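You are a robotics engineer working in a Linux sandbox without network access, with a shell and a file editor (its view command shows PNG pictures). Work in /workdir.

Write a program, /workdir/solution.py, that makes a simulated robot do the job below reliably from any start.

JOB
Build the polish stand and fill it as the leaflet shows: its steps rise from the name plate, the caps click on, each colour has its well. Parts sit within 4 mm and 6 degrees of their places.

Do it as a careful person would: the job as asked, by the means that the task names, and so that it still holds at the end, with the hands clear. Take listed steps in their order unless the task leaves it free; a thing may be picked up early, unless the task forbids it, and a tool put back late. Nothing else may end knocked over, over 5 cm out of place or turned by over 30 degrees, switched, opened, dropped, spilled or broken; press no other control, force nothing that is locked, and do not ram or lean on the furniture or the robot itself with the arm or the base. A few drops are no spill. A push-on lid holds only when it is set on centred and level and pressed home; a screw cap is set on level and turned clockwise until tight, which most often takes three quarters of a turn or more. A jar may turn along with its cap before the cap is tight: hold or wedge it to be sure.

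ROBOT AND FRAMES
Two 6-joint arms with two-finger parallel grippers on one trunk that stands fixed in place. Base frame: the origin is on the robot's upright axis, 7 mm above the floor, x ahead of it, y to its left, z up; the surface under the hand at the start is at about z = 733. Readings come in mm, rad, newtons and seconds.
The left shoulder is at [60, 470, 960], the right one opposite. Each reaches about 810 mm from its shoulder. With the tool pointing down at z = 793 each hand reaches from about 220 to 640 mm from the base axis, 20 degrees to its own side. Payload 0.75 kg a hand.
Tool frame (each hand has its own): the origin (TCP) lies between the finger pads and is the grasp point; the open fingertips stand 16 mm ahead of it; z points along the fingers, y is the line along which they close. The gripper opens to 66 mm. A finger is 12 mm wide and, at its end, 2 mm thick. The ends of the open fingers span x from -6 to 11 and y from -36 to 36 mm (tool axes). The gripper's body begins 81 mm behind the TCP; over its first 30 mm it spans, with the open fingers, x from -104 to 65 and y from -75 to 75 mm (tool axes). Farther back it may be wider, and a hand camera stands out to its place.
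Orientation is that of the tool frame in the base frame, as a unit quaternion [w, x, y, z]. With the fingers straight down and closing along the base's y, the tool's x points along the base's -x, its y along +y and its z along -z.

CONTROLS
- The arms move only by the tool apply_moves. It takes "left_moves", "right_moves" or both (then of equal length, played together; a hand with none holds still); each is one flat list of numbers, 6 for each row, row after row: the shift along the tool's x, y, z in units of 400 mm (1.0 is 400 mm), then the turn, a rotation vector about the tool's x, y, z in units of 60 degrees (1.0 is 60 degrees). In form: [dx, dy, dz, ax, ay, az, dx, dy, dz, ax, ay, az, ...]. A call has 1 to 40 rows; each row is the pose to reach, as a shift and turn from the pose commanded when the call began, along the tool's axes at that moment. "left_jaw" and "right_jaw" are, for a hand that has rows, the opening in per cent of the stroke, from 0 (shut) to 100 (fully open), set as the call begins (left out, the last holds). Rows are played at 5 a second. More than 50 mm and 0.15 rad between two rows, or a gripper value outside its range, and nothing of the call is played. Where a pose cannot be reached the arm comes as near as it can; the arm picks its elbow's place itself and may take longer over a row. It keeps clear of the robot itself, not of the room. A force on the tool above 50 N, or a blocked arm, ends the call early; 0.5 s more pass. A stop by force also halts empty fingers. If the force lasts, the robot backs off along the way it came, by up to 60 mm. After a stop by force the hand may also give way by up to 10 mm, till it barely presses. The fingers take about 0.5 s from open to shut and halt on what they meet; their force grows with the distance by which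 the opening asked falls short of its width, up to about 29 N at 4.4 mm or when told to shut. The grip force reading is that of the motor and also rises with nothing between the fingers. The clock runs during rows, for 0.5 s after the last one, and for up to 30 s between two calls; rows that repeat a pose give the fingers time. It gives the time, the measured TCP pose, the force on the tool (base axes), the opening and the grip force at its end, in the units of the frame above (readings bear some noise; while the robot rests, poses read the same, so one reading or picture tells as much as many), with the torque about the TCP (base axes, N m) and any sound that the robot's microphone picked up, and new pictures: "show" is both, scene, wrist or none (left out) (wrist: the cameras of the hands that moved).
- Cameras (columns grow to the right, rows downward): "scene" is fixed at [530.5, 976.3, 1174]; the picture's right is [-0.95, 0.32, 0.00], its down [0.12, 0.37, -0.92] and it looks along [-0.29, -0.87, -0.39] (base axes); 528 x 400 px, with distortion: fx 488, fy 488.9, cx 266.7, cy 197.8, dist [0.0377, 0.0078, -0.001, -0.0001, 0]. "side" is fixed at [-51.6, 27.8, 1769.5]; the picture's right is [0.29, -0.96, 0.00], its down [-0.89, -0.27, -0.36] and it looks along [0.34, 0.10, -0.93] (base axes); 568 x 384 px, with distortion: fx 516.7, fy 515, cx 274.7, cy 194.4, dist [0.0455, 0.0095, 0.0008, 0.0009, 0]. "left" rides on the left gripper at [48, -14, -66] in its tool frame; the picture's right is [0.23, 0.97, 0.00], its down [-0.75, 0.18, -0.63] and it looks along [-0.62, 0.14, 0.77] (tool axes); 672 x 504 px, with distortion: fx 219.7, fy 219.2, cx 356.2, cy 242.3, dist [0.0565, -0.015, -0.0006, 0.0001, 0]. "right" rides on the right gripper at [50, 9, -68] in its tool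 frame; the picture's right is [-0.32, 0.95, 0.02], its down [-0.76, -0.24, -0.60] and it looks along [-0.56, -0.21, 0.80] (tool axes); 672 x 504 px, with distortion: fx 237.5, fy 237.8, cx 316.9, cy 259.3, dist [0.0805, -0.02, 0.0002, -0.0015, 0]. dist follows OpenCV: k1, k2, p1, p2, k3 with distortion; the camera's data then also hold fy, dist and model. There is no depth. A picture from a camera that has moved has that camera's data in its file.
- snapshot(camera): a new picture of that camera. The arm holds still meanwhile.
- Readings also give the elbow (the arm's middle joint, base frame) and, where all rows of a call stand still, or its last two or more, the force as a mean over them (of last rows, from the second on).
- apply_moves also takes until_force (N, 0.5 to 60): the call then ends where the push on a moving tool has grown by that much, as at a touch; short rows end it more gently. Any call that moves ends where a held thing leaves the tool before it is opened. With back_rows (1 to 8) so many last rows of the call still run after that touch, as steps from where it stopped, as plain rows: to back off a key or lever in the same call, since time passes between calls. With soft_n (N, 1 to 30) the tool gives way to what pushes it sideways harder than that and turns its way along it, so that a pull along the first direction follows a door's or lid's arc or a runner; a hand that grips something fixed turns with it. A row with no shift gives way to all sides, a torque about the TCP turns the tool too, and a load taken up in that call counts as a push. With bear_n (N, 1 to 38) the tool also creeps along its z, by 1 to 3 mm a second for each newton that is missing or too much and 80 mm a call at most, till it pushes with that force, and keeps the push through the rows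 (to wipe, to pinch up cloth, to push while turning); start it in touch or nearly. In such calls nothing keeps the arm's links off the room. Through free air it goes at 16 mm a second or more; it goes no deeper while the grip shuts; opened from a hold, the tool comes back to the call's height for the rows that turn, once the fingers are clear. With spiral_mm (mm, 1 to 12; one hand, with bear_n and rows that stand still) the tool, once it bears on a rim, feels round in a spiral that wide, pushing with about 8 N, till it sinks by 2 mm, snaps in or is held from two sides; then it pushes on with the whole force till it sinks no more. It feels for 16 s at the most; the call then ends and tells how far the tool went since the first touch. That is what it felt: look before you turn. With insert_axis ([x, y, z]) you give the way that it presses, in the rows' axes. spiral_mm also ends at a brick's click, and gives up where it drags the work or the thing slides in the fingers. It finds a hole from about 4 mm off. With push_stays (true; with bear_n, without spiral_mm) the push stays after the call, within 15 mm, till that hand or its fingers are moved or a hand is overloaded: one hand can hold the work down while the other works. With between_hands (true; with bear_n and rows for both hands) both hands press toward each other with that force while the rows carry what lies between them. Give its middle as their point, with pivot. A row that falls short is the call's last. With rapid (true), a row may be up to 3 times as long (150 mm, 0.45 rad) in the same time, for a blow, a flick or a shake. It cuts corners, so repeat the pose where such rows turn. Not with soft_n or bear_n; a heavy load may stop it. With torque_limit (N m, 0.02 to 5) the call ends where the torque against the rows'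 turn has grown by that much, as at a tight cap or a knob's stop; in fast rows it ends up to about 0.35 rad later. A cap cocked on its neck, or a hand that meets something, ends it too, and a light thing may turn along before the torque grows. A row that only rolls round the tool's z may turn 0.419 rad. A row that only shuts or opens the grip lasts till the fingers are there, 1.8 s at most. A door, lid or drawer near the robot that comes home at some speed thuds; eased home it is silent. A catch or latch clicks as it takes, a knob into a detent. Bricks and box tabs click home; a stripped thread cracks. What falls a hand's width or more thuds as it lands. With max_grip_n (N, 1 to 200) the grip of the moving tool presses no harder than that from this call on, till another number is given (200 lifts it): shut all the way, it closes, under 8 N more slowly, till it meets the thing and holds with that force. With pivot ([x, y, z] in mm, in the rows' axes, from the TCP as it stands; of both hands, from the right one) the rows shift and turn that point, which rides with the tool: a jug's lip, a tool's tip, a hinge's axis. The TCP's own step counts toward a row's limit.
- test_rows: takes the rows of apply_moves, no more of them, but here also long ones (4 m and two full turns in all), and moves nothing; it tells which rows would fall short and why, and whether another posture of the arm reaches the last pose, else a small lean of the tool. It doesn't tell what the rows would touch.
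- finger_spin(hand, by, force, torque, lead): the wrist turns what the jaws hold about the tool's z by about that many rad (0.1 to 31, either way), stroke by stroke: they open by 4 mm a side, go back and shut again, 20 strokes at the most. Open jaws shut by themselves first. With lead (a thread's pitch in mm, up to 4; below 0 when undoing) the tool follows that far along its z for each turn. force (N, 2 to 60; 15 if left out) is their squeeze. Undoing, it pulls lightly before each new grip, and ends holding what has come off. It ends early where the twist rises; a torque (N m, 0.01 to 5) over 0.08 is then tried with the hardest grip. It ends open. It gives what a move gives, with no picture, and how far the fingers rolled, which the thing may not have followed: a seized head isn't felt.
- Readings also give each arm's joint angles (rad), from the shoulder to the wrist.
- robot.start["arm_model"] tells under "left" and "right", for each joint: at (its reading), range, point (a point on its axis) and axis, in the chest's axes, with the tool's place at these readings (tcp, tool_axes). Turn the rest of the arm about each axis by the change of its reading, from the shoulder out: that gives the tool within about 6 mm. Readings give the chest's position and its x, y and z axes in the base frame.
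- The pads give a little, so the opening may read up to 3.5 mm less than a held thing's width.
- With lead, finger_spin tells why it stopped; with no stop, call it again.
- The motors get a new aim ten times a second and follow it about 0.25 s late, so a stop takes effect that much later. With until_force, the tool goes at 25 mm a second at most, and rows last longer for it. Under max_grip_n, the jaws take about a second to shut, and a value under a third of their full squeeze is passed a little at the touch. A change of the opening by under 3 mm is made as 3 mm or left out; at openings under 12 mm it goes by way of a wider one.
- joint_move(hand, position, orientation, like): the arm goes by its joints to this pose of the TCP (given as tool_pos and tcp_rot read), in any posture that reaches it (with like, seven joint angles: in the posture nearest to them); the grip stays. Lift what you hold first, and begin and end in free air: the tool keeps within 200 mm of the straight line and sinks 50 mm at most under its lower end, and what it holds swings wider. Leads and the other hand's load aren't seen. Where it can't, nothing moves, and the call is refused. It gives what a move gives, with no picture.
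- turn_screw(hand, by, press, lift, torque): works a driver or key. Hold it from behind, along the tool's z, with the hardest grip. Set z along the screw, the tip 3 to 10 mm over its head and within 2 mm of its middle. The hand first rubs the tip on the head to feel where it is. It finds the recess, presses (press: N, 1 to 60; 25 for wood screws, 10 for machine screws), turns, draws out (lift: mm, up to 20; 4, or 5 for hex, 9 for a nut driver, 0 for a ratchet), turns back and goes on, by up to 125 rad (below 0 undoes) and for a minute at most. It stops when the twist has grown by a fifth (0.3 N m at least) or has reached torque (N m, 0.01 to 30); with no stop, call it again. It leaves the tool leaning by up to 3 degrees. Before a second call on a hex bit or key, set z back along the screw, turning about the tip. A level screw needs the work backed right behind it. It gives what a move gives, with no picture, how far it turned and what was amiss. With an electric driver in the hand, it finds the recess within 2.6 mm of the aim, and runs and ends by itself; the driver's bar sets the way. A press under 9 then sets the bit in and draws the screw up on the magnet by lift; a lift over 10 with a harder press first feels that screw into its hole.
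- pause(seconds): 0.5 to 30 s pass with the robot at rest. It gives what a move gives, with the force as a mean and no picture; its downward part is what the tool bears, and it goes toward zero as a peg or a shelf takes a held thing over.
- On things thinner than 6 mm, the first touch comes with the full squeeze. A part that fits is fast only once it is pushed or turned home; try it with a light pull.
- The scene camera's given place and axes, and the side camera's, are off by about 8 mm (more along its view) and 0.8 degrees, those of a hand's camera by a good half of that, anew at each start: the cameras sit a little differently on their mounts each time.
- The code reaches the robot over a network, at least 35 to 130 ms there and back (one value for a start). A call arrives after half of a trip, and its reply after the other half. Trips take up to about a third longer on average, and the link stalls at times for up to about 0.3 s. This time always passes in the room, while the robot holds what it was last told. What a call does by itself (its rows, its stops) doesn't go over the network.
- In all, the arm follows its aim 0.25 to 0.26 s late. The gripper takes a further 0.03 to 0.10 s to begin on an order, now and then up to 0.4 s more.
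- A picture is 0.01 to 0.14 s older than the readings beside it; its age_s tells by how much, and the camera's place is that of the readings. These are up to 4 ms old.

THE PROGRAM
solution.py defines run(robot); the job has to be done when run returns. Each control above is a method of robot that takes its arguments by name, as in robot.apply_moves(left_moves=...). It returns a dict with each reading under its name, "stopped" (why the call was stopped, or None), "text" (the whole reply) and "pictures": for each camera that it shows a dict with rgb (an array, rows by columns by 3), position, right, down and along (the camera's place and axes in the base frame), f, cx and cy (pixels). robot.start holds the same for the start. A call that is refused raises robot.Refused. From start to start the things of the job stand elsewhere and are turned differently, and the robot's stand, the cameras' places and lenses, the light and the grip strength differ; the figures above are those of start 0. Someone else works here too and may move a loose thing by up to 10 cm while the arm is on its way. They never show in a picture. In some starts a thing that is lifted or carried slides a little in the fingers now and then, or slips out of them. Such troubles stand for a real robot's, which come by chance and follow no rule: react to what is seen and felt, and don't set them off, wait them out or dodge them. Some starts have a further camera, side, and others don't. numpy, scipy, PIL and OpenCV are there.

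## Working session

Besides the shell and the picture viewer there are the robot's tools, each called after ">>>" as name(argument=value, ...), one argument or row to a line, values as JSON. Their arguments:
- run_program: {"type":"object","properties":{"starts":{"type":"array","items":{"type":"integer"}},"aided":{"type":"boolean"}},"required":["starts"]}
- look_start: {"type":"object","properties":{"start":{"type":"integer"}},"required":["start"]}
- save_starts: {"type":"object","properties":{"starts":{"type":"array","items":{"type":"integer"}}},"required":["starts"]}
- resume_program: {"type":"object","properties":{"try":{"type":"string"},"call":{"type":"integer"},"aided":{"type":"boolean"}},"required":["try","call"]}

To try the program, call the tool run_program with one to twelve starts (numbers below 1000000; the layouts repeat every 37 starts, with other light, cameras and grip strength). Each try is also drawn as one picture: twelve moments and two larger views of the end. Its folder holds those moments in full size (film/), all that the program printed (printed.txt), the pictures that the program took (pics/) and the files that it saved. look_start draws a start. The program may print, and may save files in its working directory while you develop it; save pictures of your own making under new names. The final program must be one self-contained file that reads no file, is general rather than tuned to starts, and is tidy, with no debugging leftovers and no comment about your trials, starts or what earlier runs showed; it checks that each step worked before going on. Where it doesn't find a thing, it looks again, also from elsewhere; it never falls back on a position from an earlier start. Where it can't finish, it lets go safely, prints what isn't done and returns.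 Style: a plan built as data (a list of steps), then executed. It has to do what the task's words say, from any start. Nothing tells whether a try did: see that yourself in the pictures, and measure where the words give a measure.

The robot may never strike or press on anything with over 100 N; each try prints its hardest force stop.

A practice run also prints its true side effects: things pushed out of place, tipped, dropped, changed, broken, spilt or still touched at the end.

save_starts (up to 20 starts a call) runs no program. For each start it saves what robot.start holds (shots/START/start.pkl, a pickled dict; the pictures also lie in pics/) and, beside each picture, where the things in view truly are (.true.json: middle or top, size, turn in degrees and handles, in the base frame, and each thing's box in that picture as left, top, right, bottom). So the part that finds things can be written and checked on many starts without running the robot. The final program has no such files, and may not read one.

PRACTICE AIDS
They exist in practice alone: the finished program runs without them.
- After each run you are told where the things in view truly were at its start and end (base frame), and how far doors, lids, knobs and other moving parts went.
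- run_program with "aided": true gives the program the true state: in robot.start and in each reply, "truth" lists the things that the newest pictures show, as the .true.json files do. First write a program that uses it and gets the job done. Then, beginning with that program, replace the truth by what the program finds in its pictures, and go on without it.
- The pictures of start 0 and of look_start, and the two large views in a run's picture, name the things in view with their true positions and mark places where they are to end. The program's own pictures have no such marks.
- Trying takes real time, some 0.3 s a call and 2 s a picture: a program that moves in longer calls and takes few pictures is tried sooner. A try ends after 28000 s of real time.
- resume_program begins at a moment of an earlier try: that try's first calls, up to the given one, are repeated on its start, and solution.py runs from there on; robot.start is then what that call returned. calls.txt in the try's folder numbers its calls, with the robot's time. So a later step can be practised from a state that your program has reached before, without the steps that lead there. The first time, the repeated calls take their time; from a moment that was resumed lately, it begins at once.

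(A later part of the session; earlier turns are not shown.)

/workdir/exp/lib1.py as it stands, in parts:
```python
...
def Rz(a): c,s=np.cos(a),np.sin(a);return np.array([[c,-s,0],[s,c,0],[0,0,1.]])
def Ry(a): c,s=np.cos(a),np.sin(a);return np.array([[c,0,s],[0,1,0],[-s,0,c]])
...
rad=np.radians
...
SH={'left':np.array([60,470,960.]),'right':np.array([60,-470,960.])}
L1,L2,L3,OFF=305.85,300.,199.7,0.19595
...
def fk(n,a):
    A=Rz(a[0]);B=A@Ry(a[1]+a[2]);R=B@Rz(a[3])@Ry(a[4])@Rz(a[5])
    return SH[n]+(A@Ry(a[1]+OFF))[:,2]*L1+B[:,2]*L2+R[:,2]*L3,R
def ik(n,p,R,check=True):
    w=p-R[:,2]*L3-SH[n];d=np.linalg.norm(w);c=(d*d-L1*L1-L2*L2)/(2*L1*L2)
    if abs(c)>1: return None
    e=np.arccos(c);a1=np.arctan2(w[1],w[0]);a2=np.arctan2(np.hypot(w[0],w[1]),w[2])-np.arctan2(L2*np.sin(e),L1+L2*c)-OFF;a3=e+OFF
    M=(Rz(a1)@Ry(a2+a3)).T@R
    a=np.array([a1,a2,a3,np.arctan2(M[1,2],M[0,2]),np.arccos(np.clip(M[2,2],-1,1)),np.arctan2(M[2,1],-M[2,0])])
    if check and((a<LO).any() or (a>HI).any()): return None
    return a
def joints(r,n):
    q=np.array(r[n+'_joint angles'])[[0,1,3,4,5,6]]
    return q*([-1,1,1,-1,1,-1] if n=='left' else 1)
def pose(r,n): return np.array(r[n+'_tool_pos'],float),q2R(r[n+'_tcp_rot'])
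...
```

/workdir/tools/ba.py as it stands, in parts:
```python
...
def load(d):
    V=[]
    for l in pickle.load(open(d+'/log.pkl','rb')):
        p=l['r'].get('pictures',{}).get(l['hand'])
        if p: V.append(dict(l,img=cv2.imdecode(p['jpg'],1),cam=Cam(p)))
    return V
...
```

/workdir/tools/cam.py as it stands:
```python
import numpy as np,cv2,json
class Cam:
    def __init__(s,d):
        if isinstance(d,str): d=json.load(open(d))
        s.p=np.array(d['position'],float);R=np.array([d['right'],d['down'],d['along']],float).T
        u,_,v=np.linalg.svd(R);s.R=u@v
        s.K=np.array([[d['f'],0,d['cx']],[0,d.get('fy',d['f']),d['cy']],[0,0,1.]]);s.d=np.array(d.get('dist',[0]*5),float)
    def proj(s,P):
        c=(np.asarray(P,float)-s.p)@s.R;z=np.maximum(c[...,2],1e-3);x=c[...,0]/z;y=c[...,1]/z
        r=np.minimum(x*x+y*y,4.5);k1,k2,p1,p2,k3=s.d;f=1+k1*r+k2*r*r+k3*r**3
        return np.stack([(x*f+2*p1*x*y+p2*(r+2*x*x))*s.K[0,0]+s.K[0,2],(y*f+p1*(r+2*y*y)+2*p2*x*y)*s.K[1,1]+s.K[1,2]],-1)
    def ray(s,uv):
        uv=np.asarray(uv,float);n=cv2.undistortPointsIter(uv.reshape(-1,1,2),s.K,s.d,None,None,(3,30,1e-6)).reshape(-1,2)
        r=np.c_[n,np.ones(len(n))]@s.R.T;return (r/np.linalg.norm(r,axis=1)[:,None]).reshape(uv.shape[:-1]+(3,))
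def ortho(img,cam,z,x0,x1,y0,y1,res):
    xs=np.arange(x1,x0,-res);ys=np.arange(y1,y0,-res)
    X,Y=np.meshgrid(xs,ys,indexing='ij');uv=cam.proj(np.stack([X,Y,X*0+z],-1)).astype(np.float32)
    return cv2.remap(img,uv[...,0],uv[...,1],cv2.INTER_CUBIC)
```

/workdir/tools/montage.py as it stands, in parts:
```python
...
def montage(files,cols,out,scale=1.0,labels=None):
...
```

```bash
cd /workdir; cat > tools/fiterr.py <<'E'
import sys,pickle,numpy as np
sys.path[:0]=['tools','exp']
from cam import *;from lib1 import *
from scipy.optimize import least_squares
np.set_printoptions(precision=1,suppress=True,linewidth=170)
def frames(n,a):
    A=Rz(a[0]);B=A@Ry(a[1]+a[2]);C=B@Rz(a[3]);R=C@Ry(a[4])@Rz(a[5])
    s=SH[n];e=s+(A@Ry(a[1]+OFF))[:,2]*L1;w=e+B[:,2]*L2;t=w+R[:,2]*L3
    return np.array([s,s,e,w,w,w]),np.array([[0,0,1],A[:,1],A[:,1],B[:,2],C[:,1],R[:,2]]),t,R
def grav(n,a):
    O,Ax,t,R=frames(n,a);s,e,w=O[0],O[2],O[3]
    ms=[(.8,s+.7*(e-s),1),(.75,e+.55*(w-e),2),(.8,w+R@[-15,0,85],5)]
    return np.array([sum(Ax[j]@np.cross(c-O[j],[0,0,-9.8e-3*m]) for m,c,k in ms if k>=j) for j in range(6)])
def prep(d):
    V,X=pickle.load(open(d+'/ba.pkl','rb'))
    for v in V:
        n=v['hand'];p,R=pose(v['r'],n);v['a']=ik(n,p,R,False);v['c']=ik(n,v['p'],v['R'],False)
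        v['mp']=R.T@(v['cam'].p-p);v['mR']=R.T@v['cam'].R;v['g']=grav(n,v['a']);v['tp']=p;v['tR']=R
    return V
if __name__=='__main__':
  for s in(19,):
    V=prep(f'runs/005_start{s}')
    for v in V:
        if v['hand']=='left':
            print(v['tag'],int(v['good']),np.degrees(v['a']).round().astype(int),'c-a',np.degrees(v['c']-v['a']),'dP',v['P']-v['cam'].p,'dRtool',np.degrees(v['tR'].T@Rot.from_matrix(v['RR']@v['cam'].R.T).as_rotvec()),v['mp'])
E
python3 tools/fiterr.py
```

```text
cal 124 [ -59   28   62   -1   88 -170] c-a [ 0.1  0.6 -0.8 -0.1  0.3 -0.1] dP [-4.3 -0.2  1.4] dRtool [ 2.3 -0.9 -1.6] [ 46.3 -13.2 -63.9]
cal 177 [ -38   31   62  -11   82 -156] c-a [-0.2  0.4 -0.5  0.2 -0.2  0.1] dP [-7.9 -1.2 -8.3] dRtool [ 2.  -2.5 -1.5] [ 46.1 -12.6 -63.7]
cal 132 [ -50   19   92   -4   79 -148] c-a [ 0.1 -0.6 -0.3  0.3  0.3  0.2] dP [-6.2 -0.8  0.3] dRtool [ 1.8 -2.3 -0.5] [ 46.2 -12.8 -63.7]
cal 191 [ -42   36   64    0   94 -124] c-a [-0.3  0.3 -0.5  0.6  0.1 -0.1] dP [-5.4  0.1 -3.4] dRtool [ 0.6 -3.1 -1.6] [ 46.  -12.6 -64. ]
cal 222 [ -37   46   45  -17  106 -112] c-a [-0.1  0.4 -0.5  0.1  0.4  0.1] dP [-5.1  0.4 -8.6] dRtool [-0.4 -3.3 -2.9] [ 46.1 -12.8 -63.5]
cal 374 [ -67   44   40   10   79 -105] c-a [ 0.2 -0.5  0.3  0.1 -1.   0.2] dP [0.8 2.6 3.3] dRtool [ 0.4 -2.  -1.6] [ 46.5 -12.5 -63.6]
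cal 268 [-33  27  78  -1  75 -92] c-a [-0.5 -1.3  0.7  0.6 -0.1 -0.2] dP [-4.9  1.4 -7.9] dRtool [-1.4 -2.8 -0.5] [ 46.3 -12.7 -63.9]
cal 307 [-57  29  74  -2  87 -91] c-a [ 0.   0.3  0.   0.  -0.2  0.1] dP [1.  1.8 0.4] dRtool [-0.6 -2.6 -1. ] [ 46.7 -12.8 -63.7]
cal 305 [-33  19  78  -2  80 -83] c-a [-0.5 -1.  -0.9  0.4  0.1 -0.4] dP [-1.5  2.4 -8.6] dRtool [-1.8 -2.6 -1. ] [ 46.3 -12.8 -63.4]
cal 411 [-47   5 118  -2  29 -70] c-a [-0.4 -0.6  0.   1.  -0.2 -1.1] dP [-4.5 -0.4 -3.2] dRtool [-1.   0.4  1.4] [ 46.3 -12.6 -63.7]
cal 376 [-50  -3 116   6  58 -57] c-a [-0.3 -0.4 -0.5  0.3  0.2  0.4] dP [4.4 0.7 0. ] dRtool [-1.5 -1.   0.6] [ 46.1 -12.7 -63.8]
cal 209 [-37   8  92 -13  90 -54] c-a [-0.2  0.6 -0.7  0.1  0.4 -0.1] dP [ 4.5  2.7 -7.3] dRtool [-3.1 -1.5 -1.5] [ 46.7 -12.9 -63.6]
cal 347 [-25   8  99 -11  59 -51] c-a [-0.1 -0.6  0.3  0.5 -0.5 -0.2] dP [ -2.1   1.4 -10.4] dRtool [-3.1 -0.7  0.1] [ 46.3 -12.5 -63.9]
cal 334 [-26   4  99  -1  78 -29] c-a [-0.4 -0.8  0.3  0.7  0.2  0.1] dP [ 4.   0.8 -5.8] dRtool [-3.5  0.  -0.6] [ 46.5 -12.7 -63.6]
cal 207 [-34  11  99   1  87 -28] c-a [-0.2  0.5  0.1  0.4  0.3 -0.2] dP [ 5.  -0.9 -4.2] dRtool [-3.5 -0.3 -0.9] [ 46.2 -12.9 -63.8]
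cal 163 [-54  51  30  -2  88  -5] c-a [-0.1 -0.8  1.6  0.1 -1.   0.3] dP [ 2.9 -5.4 -0.6] dRtool [-2.5  0.6 -2.1] [ 46.4 -12.5 -63.7]
cal 169 [-35   9 108   0  68  -1] c-a [-0.2 -1.2  0.4  0.7  0.  -0.4] dP [ 4.6 -3.5 -2.6] dRtool [-2.7  1.4  0.3] [ 46.4 -12.5 -63.9]
cal 294 [-26 -18 126   2  68   3] c-a [ 0.  -0.7  0.2  0.8  0.7 -0.4] dP [ 6.8 -1.9 -0.8] dRtool [-2.6  1.8  0.1] [ 46.1 -12.3 -63.8]
cal 99 [-48  38  45   5  78  29] c-a [ 0.1 -0.3  0.6  0.1 -0.4  0.3] dP [ 2.  -7.2 -0. ] dRtool [-1.5  2.  -1.4] [ 46.3 -12.4 -63.5]
cal 90 [-64  41  50   3  96  47] c-a [ 0.3  0.3 -0.1 -0.1  0.3  0.5] dP [  0.7 -10.4   4.2] dRtool [-1.5  2.  -1.9] [ 46.3 -12.2 -63.5]
cal 51 [-60  20  82  -5  61  53] c-a [ 0.1 -1.   0.2 -0.5 -0.   0.3] dP [ 2.3 -8.8  4.5] dRtool [-0.4  1.8 -0. ] [ 46.1 -13.1 -63.6]
cal 102 [-38  28  68 -15  76  78] c-a [-0.2  0.5 -0.9  0.2  0.4 -0.1] dP [-0.2 -8.2 -3. ] dRtool [ 1.   3.1 -1.2] [ 46.4 -13.  -63.8]
cal 73 [-52  40  40   0  97  85] c-a [ 0.1 -0.   0.4  0.1 -0.4  0.1] dP [-1.6 -9.3  0.4] dRtool [ 0.7  2.5 -2.3] [ 46.3 -12.5 -63.8]
cal 157 [-27  14  84   4  76 108] c-a [-0.3 -0.8  0.1  0.8 -0.4 -0.1] dP [ -2.2 -11.6  -4.7] dRtool [ 2.5  2.3 -0.5] [ 46.2 -12.9 -63.8]
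cal 89 [-33   7 101  23  58 137] c-a [-0.2 -0.7  0.2  0.7 -0.3  0.2] dP [ -7.3 -13.4  -5.1] dRtool [2.1 0.8 0.7] [ 46.4 -12.7 -63.7]
cal 55 [-35  13  90   1  80 172] c-a [-0.   0.4 -0.4  0.2  0.1  0.2] dP [-6.6 -5.9 -4.8] dRtool [ 3.  -1.1 -0.6] [ 46.4 -12.8 -63.6]
base 333 [-49  31  70  -4  82 -48] c-a [-0.2  0.5 -0.4  0.3 -0.  -0.3] dP [ 3.1 -0.2 -3.4] dRtool [-2.5 -1.2 -1. ] [ 46.5 -12.5 -63.5]
step 339 [-49  31  70  -3  83 -48] c-a [0.1 0.4 0.2 0.3 0.1 0.2] dP [ 3.1 -0.5 -3. ] dRtool [-2.5 -1.2 -1. ] [ 46.4 -12.5 -63.7]
step 332 [-49  31  70  -3  83 -47] c-a [0.1 0.4 0.3 0.3 0.4 0.2] dP [ 2.8 -0.5 -2.8] dRtool [-2.5 -1.2 -1. ] [ 46.1 -12.9 -63.8]
step 344 [-49  32  70  -2  85 -47] c-a [ 0.2  0.1  0.8  0.2 -0.1  0.4] dP [ 2.9 -0.5 -2.6] dRtool [-2.5 -1.2 -1. ] [ 46.2 -12.7 -63.5]
step 346 [-48  32  71  -2  85 -46] c-a [ 0.   0.1  0.7  0.5 -0.2  0.3] dP [ 2.9 -1.  -2.7] dRtool [-2.5 -1.3 -1. ] [ 46.2 -12.5 -63.6]
step 332 [-48  32  71  -2  85 -47] c-a [-0.1 -0.2  0.2 -0.2 -0.6  0.2] dP [ 3.1 -0.7 -2.7] dRtool [-2.6 -1.3 -1. ] [ 46.5 -12.6 -63.6]
step 331 [-49  32  70  -3  84 -47] c-a [-0.3 -0.4 -0.1  0.1 -0.4 -0.2] dP [ 2.7 -0.3 -3.3] dRtool [-2.6 -1.2 -1. ] [ 46.2 -12.5 -63.8]
step 320 [-49  32  70  -3  84 -48] c-a [-0.2 -0.6 -0.   0.  -0.6 -0.2] dP [ 2.9 -0.5 -3.1] dRtool [-2.5 -1.2 -1. ] [ 46.4 -12.6 -63.8]
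step 321 [-49  32  70  -4  83 -48] c-a [-0.1 -0.8 -0.2 -0.1 -0.4 -0.2] dP [ 3.1 -0.1 -3.1] dRtool [-2.5 -1.3 -1. ] [ 46.4 -12.8 -63.7]
step 301 [-49  32  69  -4  82 -49] c-a [-0.2 -1.1  0.1 -0.  -0.6 -0.3] dP [ 3.1 -0.1 -2.5] dRtool [-2.4 -1.1 -1. ] [ 46.2 -12.4 -63.5]
step 300 [-50  32  69  -5  81 -50] c-a [-0.1 -1.3 -0.1 -0.1 -0.3 -0.1] dP [ 2.6  0.2 -3.9] dRtool [-2.5 -1.2 -0.9] [ 46.2 -12.7 -63.8]
step 296 [-50  32  68  -6  81 -51] c-a [-0.2 -1.3 -0.2 -0.  -0.1 -0.2] dP [ 3.   0.5 -4.1] dRtool [-2.5 -1.2 -0.9] [ 46.6 -12.9 -64. ]
step 304 [-50  32  68  -5  81 -50] c-a [-0.  -1.   0.2  0.2  0.   0.4] dP [ 2.7  0.3 -3.6] dRtool [-2.4 -1.3 -1. ] [ 46.1 -13.  -63.8]
step 314 [-50  32  69  -5  82 -49] c-a [ 0.1 -0.9  0.4  0.1  0.2 -0. ] dP [ 2.8 -0.2 -3.4] dRtool [-2.4 -1.3 -0.9] [ 46.4 -12.8 -63.8]
step 311 [-49  32  69  -4  83 -49] c-a [-0.  -0.6  0.5  0.5 -0.   0. ] dP [ 2.8 -0.1 -4.1] dRtool [-2.5 -1.3 -1. ] [ 46.4 -13.1 -63.6]
step 326 [-49  32  70  -3  83 -48] c-a [ 0.1 -0.4  0.3  0.3  0.4  0.3] dP [ 2.9 -0.5 -2.9] dRtool [-2.4 -1.2 -0.9] [ 46.4 -12.6 -63.6]
creep 333 [-49  32  70  -3  83 -48] c-a [ 0.1 -0.5  0.4  0.2  0.3  0.3] dP [ 2.9 -0.3 -2.9] dRtool [-2.4 -1.2 -0.9] [ 46.3 -12.5 -63.6]
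creep 333 [-49  32  70  -3  83 -48] c-a [ 0.1 -0.5  0.4  0.2  0.3  0.3] dP [ 2.9 -0.3 -3. ] dRtool [-2.4 -1.2 -0.9] [ 46.3 -12.5 -63.6]
```

```bash
cd /workdir; cat > tools/fit2.py <<'E'
from fiterr import *
def fit(V,use,show=False):
    W=[v for v in V if v['tag']in('cal','base') and v['good']>70]
    def res(x,raw=False):
        G=Rot.from_rotvec(x[3:6]*.01).as_matrix();out=[];c=np.array([380,0,1000.])
        for v in W:
            k=7+(30 if v['hand']=='right' else 0);y=x[k:k+30]
            a=v['a']+rad(y[:6])+rad(y[12:18])*v['g']*use[0]+rad(y[18:24])*(v['a']-[0,.4,1.3,0,1.4,0])*use[1]+y[24:30]*(v['c']-v['a'])*use[2]
            p,R=fk(v['hand'],a);P=p+R@(v['mp']+y[6:9]);RR=R@Rot.from_rotvec(rad(y[9:12])).as_matrix()@v['mR']
            out.append(np.r_[G@(v['P']-c)*(1+x[6]*.01)+c+x[:3]-P,np.degrees(Rot.from_matrix(G@v['RR']@RR.T).as_rotvec())*5])
        out=np.array(out)
        if raw:return out
        return np.r_[out.ravel()/.5,x[7:]/np.tile([1]*3+[3]*3+[4]*3+[.5]*3+[1]*6+[1]*6+[1]*6,2)]
    s=least_squares(res,np.zeros(67),max_nfev=6);r=res(s.x,True)
    np.set_printoptions(precision=2)
    print(use,'rms',r.std(0)/[1,1,1,5,5,5])
    if show:
        for k in(7,37):print('   off',s.x[k:k+6],'mount',s.x[k+6:k+12],'sag',s.x[k+12:k+18]*use[0],'\n       gain',s.x[k+18:k+24]*use[1],'hy',s.x[k+24:k+30]*use[2])
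for s in(19,1,7,13):
    V=prep(f'runs/005_start{s}');print(s)
    for u in[(0,0,0),(1,0,0),(1,1,0)]:fit(V,u)
    fit(V,(1,1,1),True)
E
time python3 tools/fit2.py
```

```text
19
(0, 0, 0) rms [0.35 0.34 0.32 0.06 0.05 0.04]
(1, 0, 0) rms [0.34 0.33 0.31 0.06 0.06 0.04]
(1, 1, 0) rms [0.27 0.32 0.29 0.05 0.05 0.04]
(1, 1, 1) rms [0.25 0.31 0.27 0.05 0.05 0.04]
   off [-1.22 -0.07 -0.2   4.76  0.28 -2.54] mount [-4.25  4.7  -3.19  0.04  0.04 -0.12] sag [-0.   -0.01  0.09  0.26 -0.15 -0.03] 
       gain [-0.02  0.15  0.11  0.01  0.02  0.01] hy [-0.12  0.    0.02  0.17 -0.03 -0.01]
   off [ 0.46 -0.55  0.19 -0.03 -1.55  1.06] mount [ 4.31  1.04 -3.6   0.21  0.28  0.03] sag [-0.    0.05 -0.14  0.72  0.73  0.07] 
       gain [0.22 0.12 0.39 0.42 0.45 0.02] hy [ 0.05 -0.   -0.   -0.04 -0.06 -0.03]
1
(0, 0, 0) rms [0.47 0.42 0.41 0.07 0.06 0.04]
(1, 0, 0) rms [0.45 0.4  0.38 0.06 0.06 0.04]
(1, 1, 0) rms [0.32 0.33 0.37 0.05 0.06 0.04]
(1, 1, 1) rms [0.31 0.33 0.33 0.05 0.05 0.04]
   off [-0.65  0.23 -0.59  2.86  0.03  0.93] mount [-1.28 -5.15  4.41 -0.29 -0.64  0.1 ] sag [ 0.   -0.    0.08  0.71  0.26  0.13] 
       gain [0.07 0.26 0.3  0.31 0.21 0.02] hy [-0.    0.   -0.02  0.18 -0.04  0.02]
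   off [ 0.15 -0.39  0.43  0.06 -1.    0.72] mount [ 3.31  3.74 -5.17 -0.17  0.12 -0.02] sag [ 0.    0.07 -0.18  0.24  0.76  0.2 ] 
       gain [0.04 0.15 0.55 0.15 0.45 0.  ] hy [-0.04 -0.02  0.   -0.02  0.02 -0.  ]
7
(0, 0, 0) rms [0.45 0.34 0.44 0.04 0.05 0.05]
(1, 0, 0) rms [0.44 0.33 0.43 0.04 0.05 0.05]
(1, 1, 0) rms [0.41 0.32 0.42 0.04 0.05 0.04]
(1, 1, 1) rms [0.38 0.33 0.37 0.05 0.05 0.04]
   off [ 1.09 -0.28  0.34 -3.79 -1.09  0.39] mount [ 0.02  1.72 -2.1  -0.13  0.36 -0.  ] sag [ 0.   -0.02  0.01 -0.26 -0.27 -0.47] 
       gain [-0.02 -0.12 -0.25  0.01 -0.18  0.02] hy [-0.1   0.02  0.02 -0.04  0.03 -0.03]
   off [ 0.27 -0.36  0.06 -1.73 -0.39  1.1 ] mount [-4.19  1.48  5.25  0.67 -0.41 -0.  ] sag [0.   0.03 0.03 0.12 0.08 0.41] 
       gain [ 0.12 -0.14 -0.08  0.02 -0.05  0.01] hy [ 0.07 -0.01  0.05  0.01  0.06  0.08]
13
(0, 0, 0) rms [0.6  0.46 0.48 0.08 0.07 0.07]
(1, 0, 0) rms [0.61 0.43 0.45 0.08 0.08 0.07]
(1, 1, 0) rms [0.43 0.31 0.32 0.07 0.08 0.06]
(1, 1, 1) rms [0.4  0.31 0.3  0.05 0.07 0.06]
   off [ 0.3  -0.36  0.11 -1.35 -0.58 -0.4 ] mount [-5.26  3.54  4.04 -0.37  0.26 -0.04] sag [ 0.   -0.05 -0.04 -0.82 -0.45  0.64] 
       gain [-0.14 -0.34 -0.66 -0.25 -0.45  0.02] hy [-0.1   0.   -0.   -0.25  0.05 -0.04]
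   off [-1.1  -1.35  0.89  3.46  0.35  0.57] mount [ 1.82  3.93  0.47 -0.25 -0.07 -0.03] sag [-0.    0.09 -0.37 -0.74 -0.32  0.07] 
       gain [-0.18 -0.92 -0.57 -0.28 -0.45  0.02] hy [-0.04  0.01  0.03 -0.04  0.04 -0.  ]
real	0m26.639s
user	0m34.979s
sys	0m0.072s
```

>>> run_program(
  starts=[13,9],
)

```text
start 13: the program crashed; ended at 111 s after 124 calls; force stops 0; side effects: none; picture: runs/006_start13/film.png
truly, at the start (base frame, mm): stepped side middle [492.0, 229.0, 801.0], turned -94.0 degrees; stepped side middle [489.0, 185.0, 801.0], turned 86.0 degrees; bamboo shelf middle [385.0, 260.0, 755.0], turned 83.0 degrees; gel polish bottle middle [527.0, -119.0, 781.0], turned 67.0 degrees; gel polish bottle middle [574.0, -277.0, 772.0], turned -48.0 degrees; gel polish bottle middle [473.0, -79.0, 781.0], turned 28.0 degrees; bamboo shelf middle [360.0, 65.0, 755.0], turned 77.0 degrees; gel polish bottle middle [404.0, -172.0, 781.0], turned -14.0 degrees; gel polish bottle middle [359.0, -294.0, 772.0], turned 6.0 degrees; gel polish bottle middle [565.0, -12.0, 781.0], turned -82.0 degrees; bamboo shelf middle [357.0, -136.0, 755.0], turned 81.0 degrees; gel polish bottle middle [460.0, -169.0, 781.0], turned 10.0 degrees; gel polish bottle middle [556.0, -151.0, 781.0], turned -121.0 degrees; gel polish bottle middle [428.0, -236.0, 781.0], turned -64.0 degrees; peg cap middle [462.0, 325.0, 755.0], turned 99.0 degrees; peg cap middle [428.0, 278.0, 755.0], turned 132.0 degrees
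truly, at the end (base frame, mm): stepped side middle [492.0, 229.0, 801.0], turned -94.0 degrees; stepped side middle [489.0, 185.0, 801.0], turned 86.0 degrees; bamboo shelf middle [385.0, 260.0, 755.0], turned 83.0 degrees; gel polish bottle middle [527.0, -119.0, 781.0], turned 67.0 degrees; gel polish bottle middle [574.0, -277.0, 772.0], turned -48.0 degrees; gel polish bottle middle [473.0, -79.0, 781.0], turned 28.0 degrees; bamboo shelf middle [360.0, 65.0, 755.0], turned 77.0 degrees; gel polish bottle middle [404.0, -172.0, 781.0], turned -14.0 degrees; gel polish bottle middle [359.0, -294.0, 772.0], turned 6.0 degrees; gel polish bottle middle [565.0, -12.0, 781.0], turned -82.0 degrees; bamboo shelf middle [357.0, -136.0, 755.0], turned 81.0 degrees; gel polish bottle middle [460.0, -169.0, 781.0], turned 10.0 degrees; gel polish bottle middle [556.0, -151.0, 781.0], turned -121.0 degrees; gel polish bottle middle [428.0, -236.0, 781.0], turned -64.0 degrees; peg cap middle [462.0, 325.0, 755.0], turned 99.0 degrees; peg cap middle [428.0, 278.0, 755.0], turned 132.0 degrees
2 /workdir/runs/006_start13 vm MemTotal:        4079324 kB

Traceback (most recent call last):
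  File "solution.py", line 89, in run
    for sg in(1,-1): both([c+u*amp*sg,c,c],[c+u*amp*sg,c+u*amp*sg,c],'pulse')
                     ~~~~^^^^^^^^^^^^^^^^^^^^^^^^^^^^^^^^^^^^^^^^^^^^^^^^^^^^
  File "solution.py", line 84, in both
    r=robot.apply_moves(**a);D.append((tag,dl,dr,r))
Refused: row 1 steps farther than a row can; nothing moved

start 9: the program crashed; ended at 109 s after 124 calls; force stops 0; side effects: none; picture: runs/006_start9/film.png
truly, at the start (base frame, mm): stepped side middle [464.0, 231.0, 795.0], turned 92.0 degrees; stepped side middle [466.0, 185.0, 795.0], turned 92.0 degrees; bamboo shelf middle [342.0, 245.0, 747.0], turned 85.0 degrees; gel polish bottle middle [390.0, -186.0, 774.0], turned 140.0 degrees; gel polish bottle middle [371.0, -301.0, 765.0], turned -154.0 degrees; gel polish bottle middle [533.0, -136.0, 774.0], turned -31.0 degrees; bamboo shelf middle [338.0, 26.0, 747.0], turned 95.0 degrees; gel polish bottle middle [448.0, -86.0, 774.0], turned 134.0 degrees; gel polish bottle middle [458.0, -167.0, 774.0], turned 149.0 degrees; gel polish bottle middle [553.0, -72.0, 774.0], turned 149.0 degrees; bamboo shelf middle [318.0, -171.0, 747.0], turned -99.0 degrees; gel polish bottle middle [552.0, -238.0, 774.0], turned 91.0 degrees; gel polish bottle middle [483.0, -369.0, 744.0], turned 17.0 degrees; gel polish bottle middle [407.0, -133.0, 774.0], turned 165.0 degrees; peg cap middle [564.0, 175.0, 747.0], turned 169.0 degrees; peg cap middle [446.0, 314.0, 747.0], turned 110.0 degrees
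truly, at the end (base frame, mm): stepped side middle [464.0, 231.0, 795.0], turned 92.0 degrees; stepped side middle [466.0, 185.0, 795.0], turned 92.0 degrees; bamboo shelf middle [342.0, 245.0, 747.0], turned 85.0 degrees; gel polish bottle middle [390.0, -186.0, 774.0], turned 140.0 degrees; gel polish bottle middle [371.0, -301.0, 765.0], turned -154.0 degrees; gel polish bottle middle [533.0, -136.0, 774.0], turned -31.0 degrees; bamboo shelf middle [338.0, 26.0, 747.0], turned 95.0 degrees; gel polish bottle middle [448.0, -86.0, 774.0], turned 134.0 degrees; gel polish bottle middle [458.0, -167.0, 774.0], turned 149.0 degrees; gel polish bottle middle [553.0, -72.0, 774.0], turned 149.0 degrees; bamboo shelf middle [318.0, -171.0, 747.0], turned -99.0 degrees; gel polish bottle middle [552.0, -238.0, 774.0], turned 91.0 degrees; gel polish bottle middle [483.0, -369.0, 744.0], turned 17.0 degrees; gel polish bottle middle [407.0, -133.0, 774.0], turned 165.0 degrees; peg cap middle [564.0, 175.0, 747.0], turned 169.0 degrees; peg cap middle [446.0, 314.0, 747.0], turned 110.0 degrees
2 /workdir/runs/006_start9 vm MemTotal:        4079324 kB

Traceback (most recent call last):
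  File "solution.py", line 89, in run
    for sg in(1,-1): both([c+u*amp*sg,c,c],[c+u*amp*sg,c+u*amp*sg,c],'pulse')
                     ~~~~^^^^^^^^^^^^^^^^^^^^^^^^^^^^^^^^^^^^^^^^^^^^^^^^^^^^
  File "solution.py", line 84, in both
    r=robot.apply_moves(**a);D.append((tag,dl,dr,r))
Refused: row 1 steps farther than a row can; nothing moved
```

```bash
cd /workdir; python3 -c "import matplotlib" ; cat > tools/plot.py <<'E'
import cv2,numpy as np
COL=[(200,0,0),(0,0,220),(0,150,0),(0,140,255),(160,0,160),(90,90,90)]
def plot(series,title='',w=480,h=300,lines=True):
    im=np.full((h,w,3),255,np.uint8);al=np.concatenate([np.c_[x,y] for x,y in series]);lo=np.nanmin(al,0);hi=np.nanmax(al,0)+1e-9
    f=lambda x,y:np.c_[40+(np.asarray(x)-lo[0])/(hi[0]-lo[0])*(w-50),h-20-(np.asarray(y)-lo[1])/(hi[1]-lo[1])*(h-40)].astype(np.int32)
    for k in(0,1):
        st=10**np.floor(np.log10((hi[k]-lo[k])/3));st*=5 if (hi[k]-lo[k])/st>20 else 2 if (hi[k]-lo[k])/st>8 else 1
        for t in np.arange(np.ceil(lo[k]/st),hi[k]/st)*st:
            a,b=f([t,t],[lo[1],hi[1]]) if k==0 else f([lo[0],hi[0]],[t,t])
            cv2.line(im,a,b,(225,225,225));cv2.putText(im,'%g'%round(t,5),(a[0]-10,h-5) if k==0 else (2,a[1]+4),0,.38,(0,0,0))
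    for i,(x,y) in enumerate(series):
        p=f(x,y)
        if lines:cv2.polylines(im,[p],False,COL[i%6])
        for q in p:cv2.circle(im,q,2,COL[i%6],-1)
    cv2.putText(im,title,(120,14),0,.5,(0,0,0));return im
E
python3 - <<'E'
import sys;sys.path[:0]=['tools','exp']
from lib1 import *;from plot import *;from montage import *
np.set_printoptions(precision=2,suppress=True,linewidth=170)
a0,D=pickle.load(open('runs/006_start13/log.pkl','rb'))
q=lambda d,n:np.degrees(joints(d[3],n)-a0[n])
ims=[]
for j in range(6):
    ims.append(plot([([d[1][0][j] for d in D if d[0]=='ramp'],[q(d,n)[j] for d in D if d[0]=='ramp']) for n in SH],f'ramp j{j+1}'))
for j in range(6):
    P=[d for d in D if d[0]=='pulse']
    ims.append(plot([([abs(d[1][0][j]-d[1][2][j]) for d in P],[q(d,n)[j] for d in P]) for n in SH],f'pulse j{j+1}'))
montage(ims,3,'view/a.png',1,['']*12)
for n in SH:
    e=np.array([q(d,n)-d[1][-1] for d in D if d[0]=='dither']);print(n,e.mean(0),e.std(0))
E
```

```text
Traceback (most recent call last):
  File "<string>", line 1, in <module>
    import matplotlib
ModuleNotFoundError: No module named 'matplotlib'
Traceback (most recent call last):
  File "<stdin>", line 4, in <module>
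FileNotFoundError: [Errno 2] No such file or directory: 'runs/006_start13/log.pkl'
```

View /workdir/view/a.png

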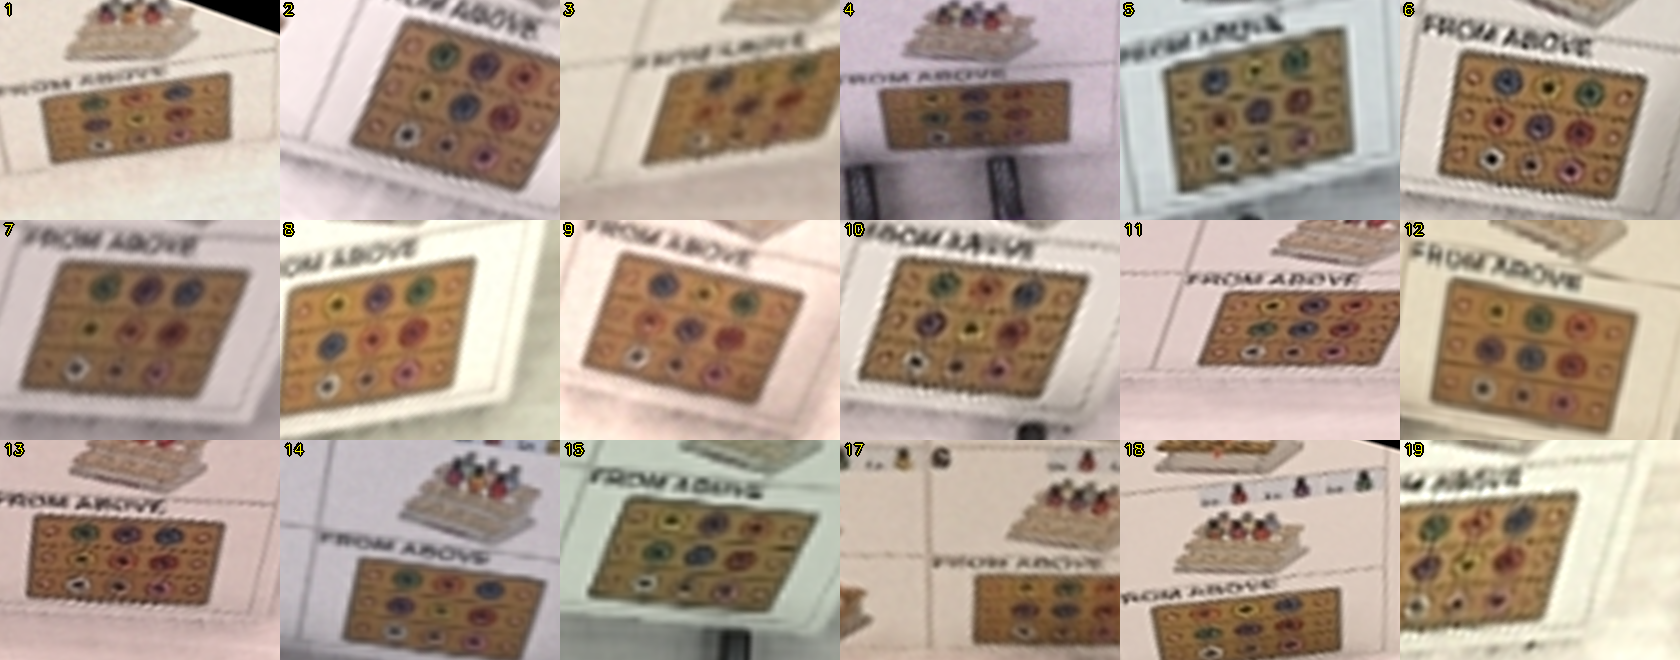

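```bash
cd /workdir; head -22 runs/006_start13/out.txt | cut -c1-200; sed -i 's/np.arange(.4,2.6,.2)/np.arange(.4,1.9,.15)/; s/w\*2.5\*(1-k\/15)/w*1.35*(1-k\/15)/; s/w\*1.6\*(1-k\/\/2\/7)/w*1.3*(1-k\/\/2\/7)/' solution.py
```

```text
time_s: 1.4
left_tool_pos: [515.6, 133.3, 891.1]
left_tcp_rot: [0.11, 0.304, 0.945, -0.036]
left_force: [-12.1, 9.0, 0.5]
left_torque: [0.18, 0.16, -0.01]
left_opening: 66.0
left_gripper_force: 0.1
left_joint angles: [0.637, 0.656, 0.0, 1.169, -0.003, 1.084, 0.014]
left_elbow: [244.9, 333.1, 1161.0]
right_tool_pos: [324.0, -141.0, 1005.1]
right_tcp_rot: [-0.002, -0.002, 1.0, -0.007]
right_force: [-0.2, 0.9, 0.9]
right_torque: [-0.02, 0.15, 0.01]
right_opening: 66.0
right_gripper_force: 0.1
right_joint angles: [0.897, 0.23, 0.0, 1.452, -0.005, 1.473, 0.894]
right_elbow: [138.9, -370.9, 1238.1]
chest position: [0.0, 0.1, 960.0]
chest axes: [[1.0, 0.0, 0.0], [0.0, 1.0, 0.0], [0.0, 0.0, 1.0]]
time_s: 2.9
left_tool_pos: [516.5, 132.9, 891.0]
left_tcp_rot: [0.111, 0.304, 0.945, -0.036]
```

>>> run_program(
  starts=[13],
  aided=true,
)

```text
start 13: the program crashed; ended at 110 s after 123 calls; force stops 0; side effects: none; picture: runs/007_start13/film.png
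truly, at the start (base frame, mm): stepped side middle [492.0, 229.0, 801.0], turned -94.0 degrees; stepped side middle [489.0, 185.0, 801.0], turned 86.0 degrees; bamboo shelf middle [385.0, 260.0, 755.0], turned 83.0 degrees; gel polish bottle middle [527.0, -119.0, 781.0], turned 67.0 degrees; gel polish bottle middle [574.0, -277.0, 772.0], turned -48.0 degrees; gel polish bottle middle [473.0, -79.0, 781.0], turned 28.0 degrees; bamboo shelf middle [360.0, 65.0, 755.0], turned 77.0 degrees; gel polish bottle middle [404.0, -172.0, 781.0], turned -14.0 degrees; gel polish bottle middle [359.0, -294.0, 772.0], turned 6.0 degrees; gel polish bottle middle [565.0, -12.0, 781.0], turned -82.0 degrees; bamboo shelf middle [357.0, -136.0, 755.0], turned 81.0 degrees; gel polish bottle middle [460.0, -169.0, 781.0], turned 10.0 degrees; gel polish bottle middle [556.0, -151.0, 781.0], turned -121.0 degrees; gel polish bottle middle [428.0, -236.0, 781.0], turned -64.0 degrees; peg cap middle [462.0, 325.0, 755.0], turned 99.0 degrees; peg cap middle [428.0, 278.0, 755.0], turned 132.0 degrees
truly, at the end (base frame, mm): stepped side middle [492.0, 229.0, 801.0], turned -94.0 degrees; stepped side middle [489.0, 185.0, 801.0], turned 86.0 degrees; bamboo shelf middle [385.0, 260.0, 755.0], turned 83.0 degrees; gel polish bottle middle [527.0, -119.0, 781.0], turned 67.0 degrees; gel polish bottle middle [574.0, -277.0, 772.0], turned -48.0 degrees; gel polish bottle middle [473.0, -79.0, 781.0], turned 28.0 degrees; bamboo shelf middle [360.0, 65.0, 755.0], turned 77.0 degrees; gel polish bottle middle [404.0, -172.0, 781.0], turned -14.0 degrees; gel polish bottle middle [359.0, -294.0, 772.0], turned 6.0 degrees; gel polish bottle middle [565.0, -12.0, 781.0], turned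 -82.0 degrees; bamboo shelf middle [357.0, -136.0, 755.0], turned 81.0 degrees; gel polish bottle middle [460.0, -169.0, 781.0], turned 10.0 degrees; gel polish bottle middle [556.0, -151.0, 781.0], turned -121.0 degrees; gel polish bottle middle [428.0, -236.0, 781.0], turned -64.0 degrees; peg cap middle [462.0, 325.0, 755.0], turned 99.0 degrees; peg cap middle [428.0, 278.0, 755.0], turned 132.0 degrees
2 /workdir/runs/007_start13 vm MemTotal:        4079324 kB

Traceback (most recent call last):
  File "solution.py", line 93, in run
    both([t+w*1.35*(1-k/15)*(-1)**k for k in range(16)],[t+w*1.3*(1-k//2/7)*(-1)**(k//2) for k in range(16)],'dither')
    ~~~~^^^^^^^^^^^^^^^^^^^^^^^^^^^^^^^^^^^^^^^^^^^^^^^^^^^^^^^^^^^^^^^^^^^^^^^^^^^^^^^^^^^^^^^^^^^^^^^^^^^^^^^^^^^^^^
  File "solution.py", line 84, in both
    r=robot.apply_moves(**a);D.append((tag,dl,dr,r))
Refused: row 2 steps farther than a row can; nothing moved
```

```bash
cd /workdir; python3 - <<'E'
import sys;sys.path[:0]=['tools','exp']
from lib1 import *;from plot import *;from montage import *
np.set_printoptions(precision=2,suppress=True,linewidth=170)
a0,D=pickle.load(open('runs/007_start13/log.pkl','rb'))
q=lambda d,n:np.degrees(joints(d[3],n)-a0[n])
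ims=[]
for j in range(6):
    ims.append(plot([([d[1][0][j] for d in D if d[0]=='ramp'],[q(d,n)[j] for d in D if d[0]=='ramp']) for n in SH],f'ramp j{j+1}'))
for j in range(6):
    P=[d for d in D if d[0]=='pulse']
    ims.append(plot([([abs(d[1][0][j]-d[1][2][j]) for d in P],[q(d,n)[j] for d in P]) for n in SH],f'pulse j{j+1}'))
montage(ims,3,'view/a.png',1,['']*12)
for n in SH:
    e=np.array([q(d,n)-d[1][-1] for d in D if d[0]=='dither']);print(n,e.mean(0),e.std(0))
E
```

```text
Traceback (most recent call last):
  File "<stdin>", line 4, in <module>
FileNotFoundError: [Errno 2] No such file or directory: 'runs/007_start13/log.pkl'
```

View /workdir/view/a.png

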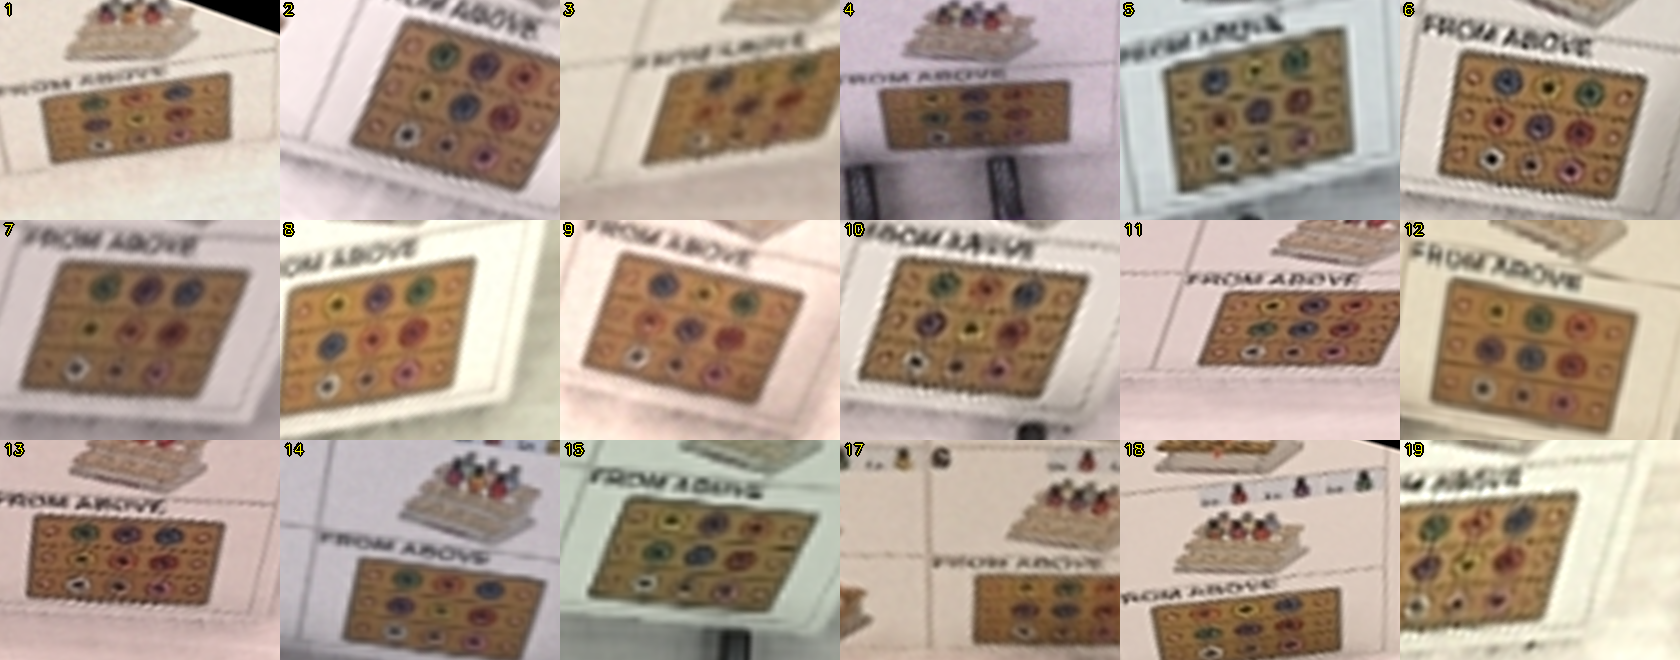

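```bash
cd /workdir; rm view/a.png; sed -i 's/w=np.array(\[.4,1,1,.7,.7,.7\])/w=np.array([.4,1,-1,.7,.7,.7])/; s/D.append((tag,dl,dr,r))/D.append((tag,dl,dr,r));pickle.dump((a0,D),open("log.pkl","wb"))/' solution.py
cat > tools/fr.py <<'E'
import sys;sys.path[:0]=['tools','exp']
from lib1 import *;from plot import *;from montage import *
np.set_printoptions(precision=2,suppress=True,linewidth=170)
a0,D=pickle.load(open(sys.argv[1]+'/log.pkl','rb'))
q=lambda d,n:np.degrees(joints(d[3],n)-a0[n])
ims=[]
for j in range(6):
    ims.append(plot([([d[1][0][j] for d in D if d[0]=='ramp'],[q(d,n)[j] for d in D if d[0]=='ramp']) for n in SH],f'ramp j{j+1}'))
for j in range(6):
    P=[d for d in D if d[0]=='pulse']
    ims.append(plot([([abs(d[1][0][j]-d[1][2][j]) for d in P],[q(d,n)[j] for d in P]) for n in SH],f'pulse j{j+1}'))
montage(ims,3,'view/a.png',1,['']*12)
for n in SH:
    e=np.array([q(d,n)-d[1][-1] for d in D if d[0]=='dither']);print(n,e.mean(0),e.std(0))
E
```

```text
(no output)
```

>>> run_program(
  starts=[13],
  aided=true,
)

```text
start 13: the program ran to its end; ended at 186 s after 142 calls; force stops 0; side effects: none; picture: runs/008_start13/film.png
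truly, at the start (base frame, mm): stepped side middle [492.0, 229.0, 801.0], turned -94.0 degrees; stepped side middle [489.0, 185.0, 801.0], turned 86.0 degrees; bamboo shelf middle [385.0, 260.0, 755.0], turned 83.0 degrees; gel polish bottle middle [527.0, -119.0, 781.0], turned 67.0 degrees; gel polish bottle middle [574.0, -277.0, 772.0], turned -48.0 degrees; gel polish bottle middle [473.0, -79.0, 781.0], turned 28.0 degrees; bamboo shelf middle [360.0, 65.0, 755.0], turned 77.0 degrees; gel polish bottle middle [404.0, -172.0, 781.0], turned -14.0 degrees; gel polish bottle middle [359.0, -294.0, 772.0], turned 6.0 degrees; gel polish bottle middle [565.0, -12.0, 781.0], turned -82.0 degrees; bamboo shelf middle [357.0, -136.0, 755.0], turned 81.0 degrees; gel polish bottle middle [460.0, -169.0, 781.0], turned 10.0 degrees; gel polish bottle middle [556.0, -151.0, 781.0], turned -121.0 degrees; gel polish bottle middle [428.0, -236.0, 781.0], turned -64.0 degrees; peg cap middle [462.0, 325.0, 755.0], turned 99.0 degrees; peg cap middle [428.0, 278.0, 755.0], turned 132.0 degrees
truly, at the end (base frame, mm): stepped side middle [492.0, 229.0, 801.0], turned -94.0 degrees; stepped side middle [489.0, 185.0, 801.0], turned 86.0 degrees; bamboo shelf middle [385.0, 260.0, 755.0], turned 83.0 degrees; gel polish bottle middle [527.0, -119.0, 781.0], turned 67.0 degrees; gel polish bottle middle [574.0, -277.0, 772.0], turned -48.0 degrees; gel polish bottle middle [473.0, -79.0, 781.0], turned 28.0 degrees; bamboo shelf middle [360.0, 65.0, 755.0], turned 77.0 degrees; gel polish bottle middle [404.0, -172.0, 781.0], turned -14.0 degrees; gel polish bottle middle [359.0, -294.0, 772.0], turned 6.0 degrees; gel polish bottle middle [565.0, -12.0, 781.0], turned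 -82.0 degrees; bamboo shelf middle [357.0, -136.0, 755.0], turned 81.0 degrees; gel polish bottle middle [460.0, -169.0, 781.0], turned 10.0 degrees; gel polish bottle middle [556.0, -151.0, 781.0], turned -121.0 degrees; gel polish bottle middle [428.0, -236.0, 781.0], turned -64.0 degrees; peg cap middle [462.0, 325.0, 755.0], turned 99.0 degrees; peg cap middle [428.0, 278.0, 755.0], turned 132.0 degrees
2 /workdir/runs/008_start13 vm MemTotal:        4079324 kB
```

```bash
cd /workdir; python3 tools/fr.py runs/008_start13
```

```text
left [-0.    1.46  0.28  0.03  0.13  0.07] [0.07 0.24 0.23 0.09 0.22 0.17]
right [ 0.06  1.38  0.3  -0.04  0.15  0.01] [0.08 0.2  0.24 0.14 0.18 0.13]
```

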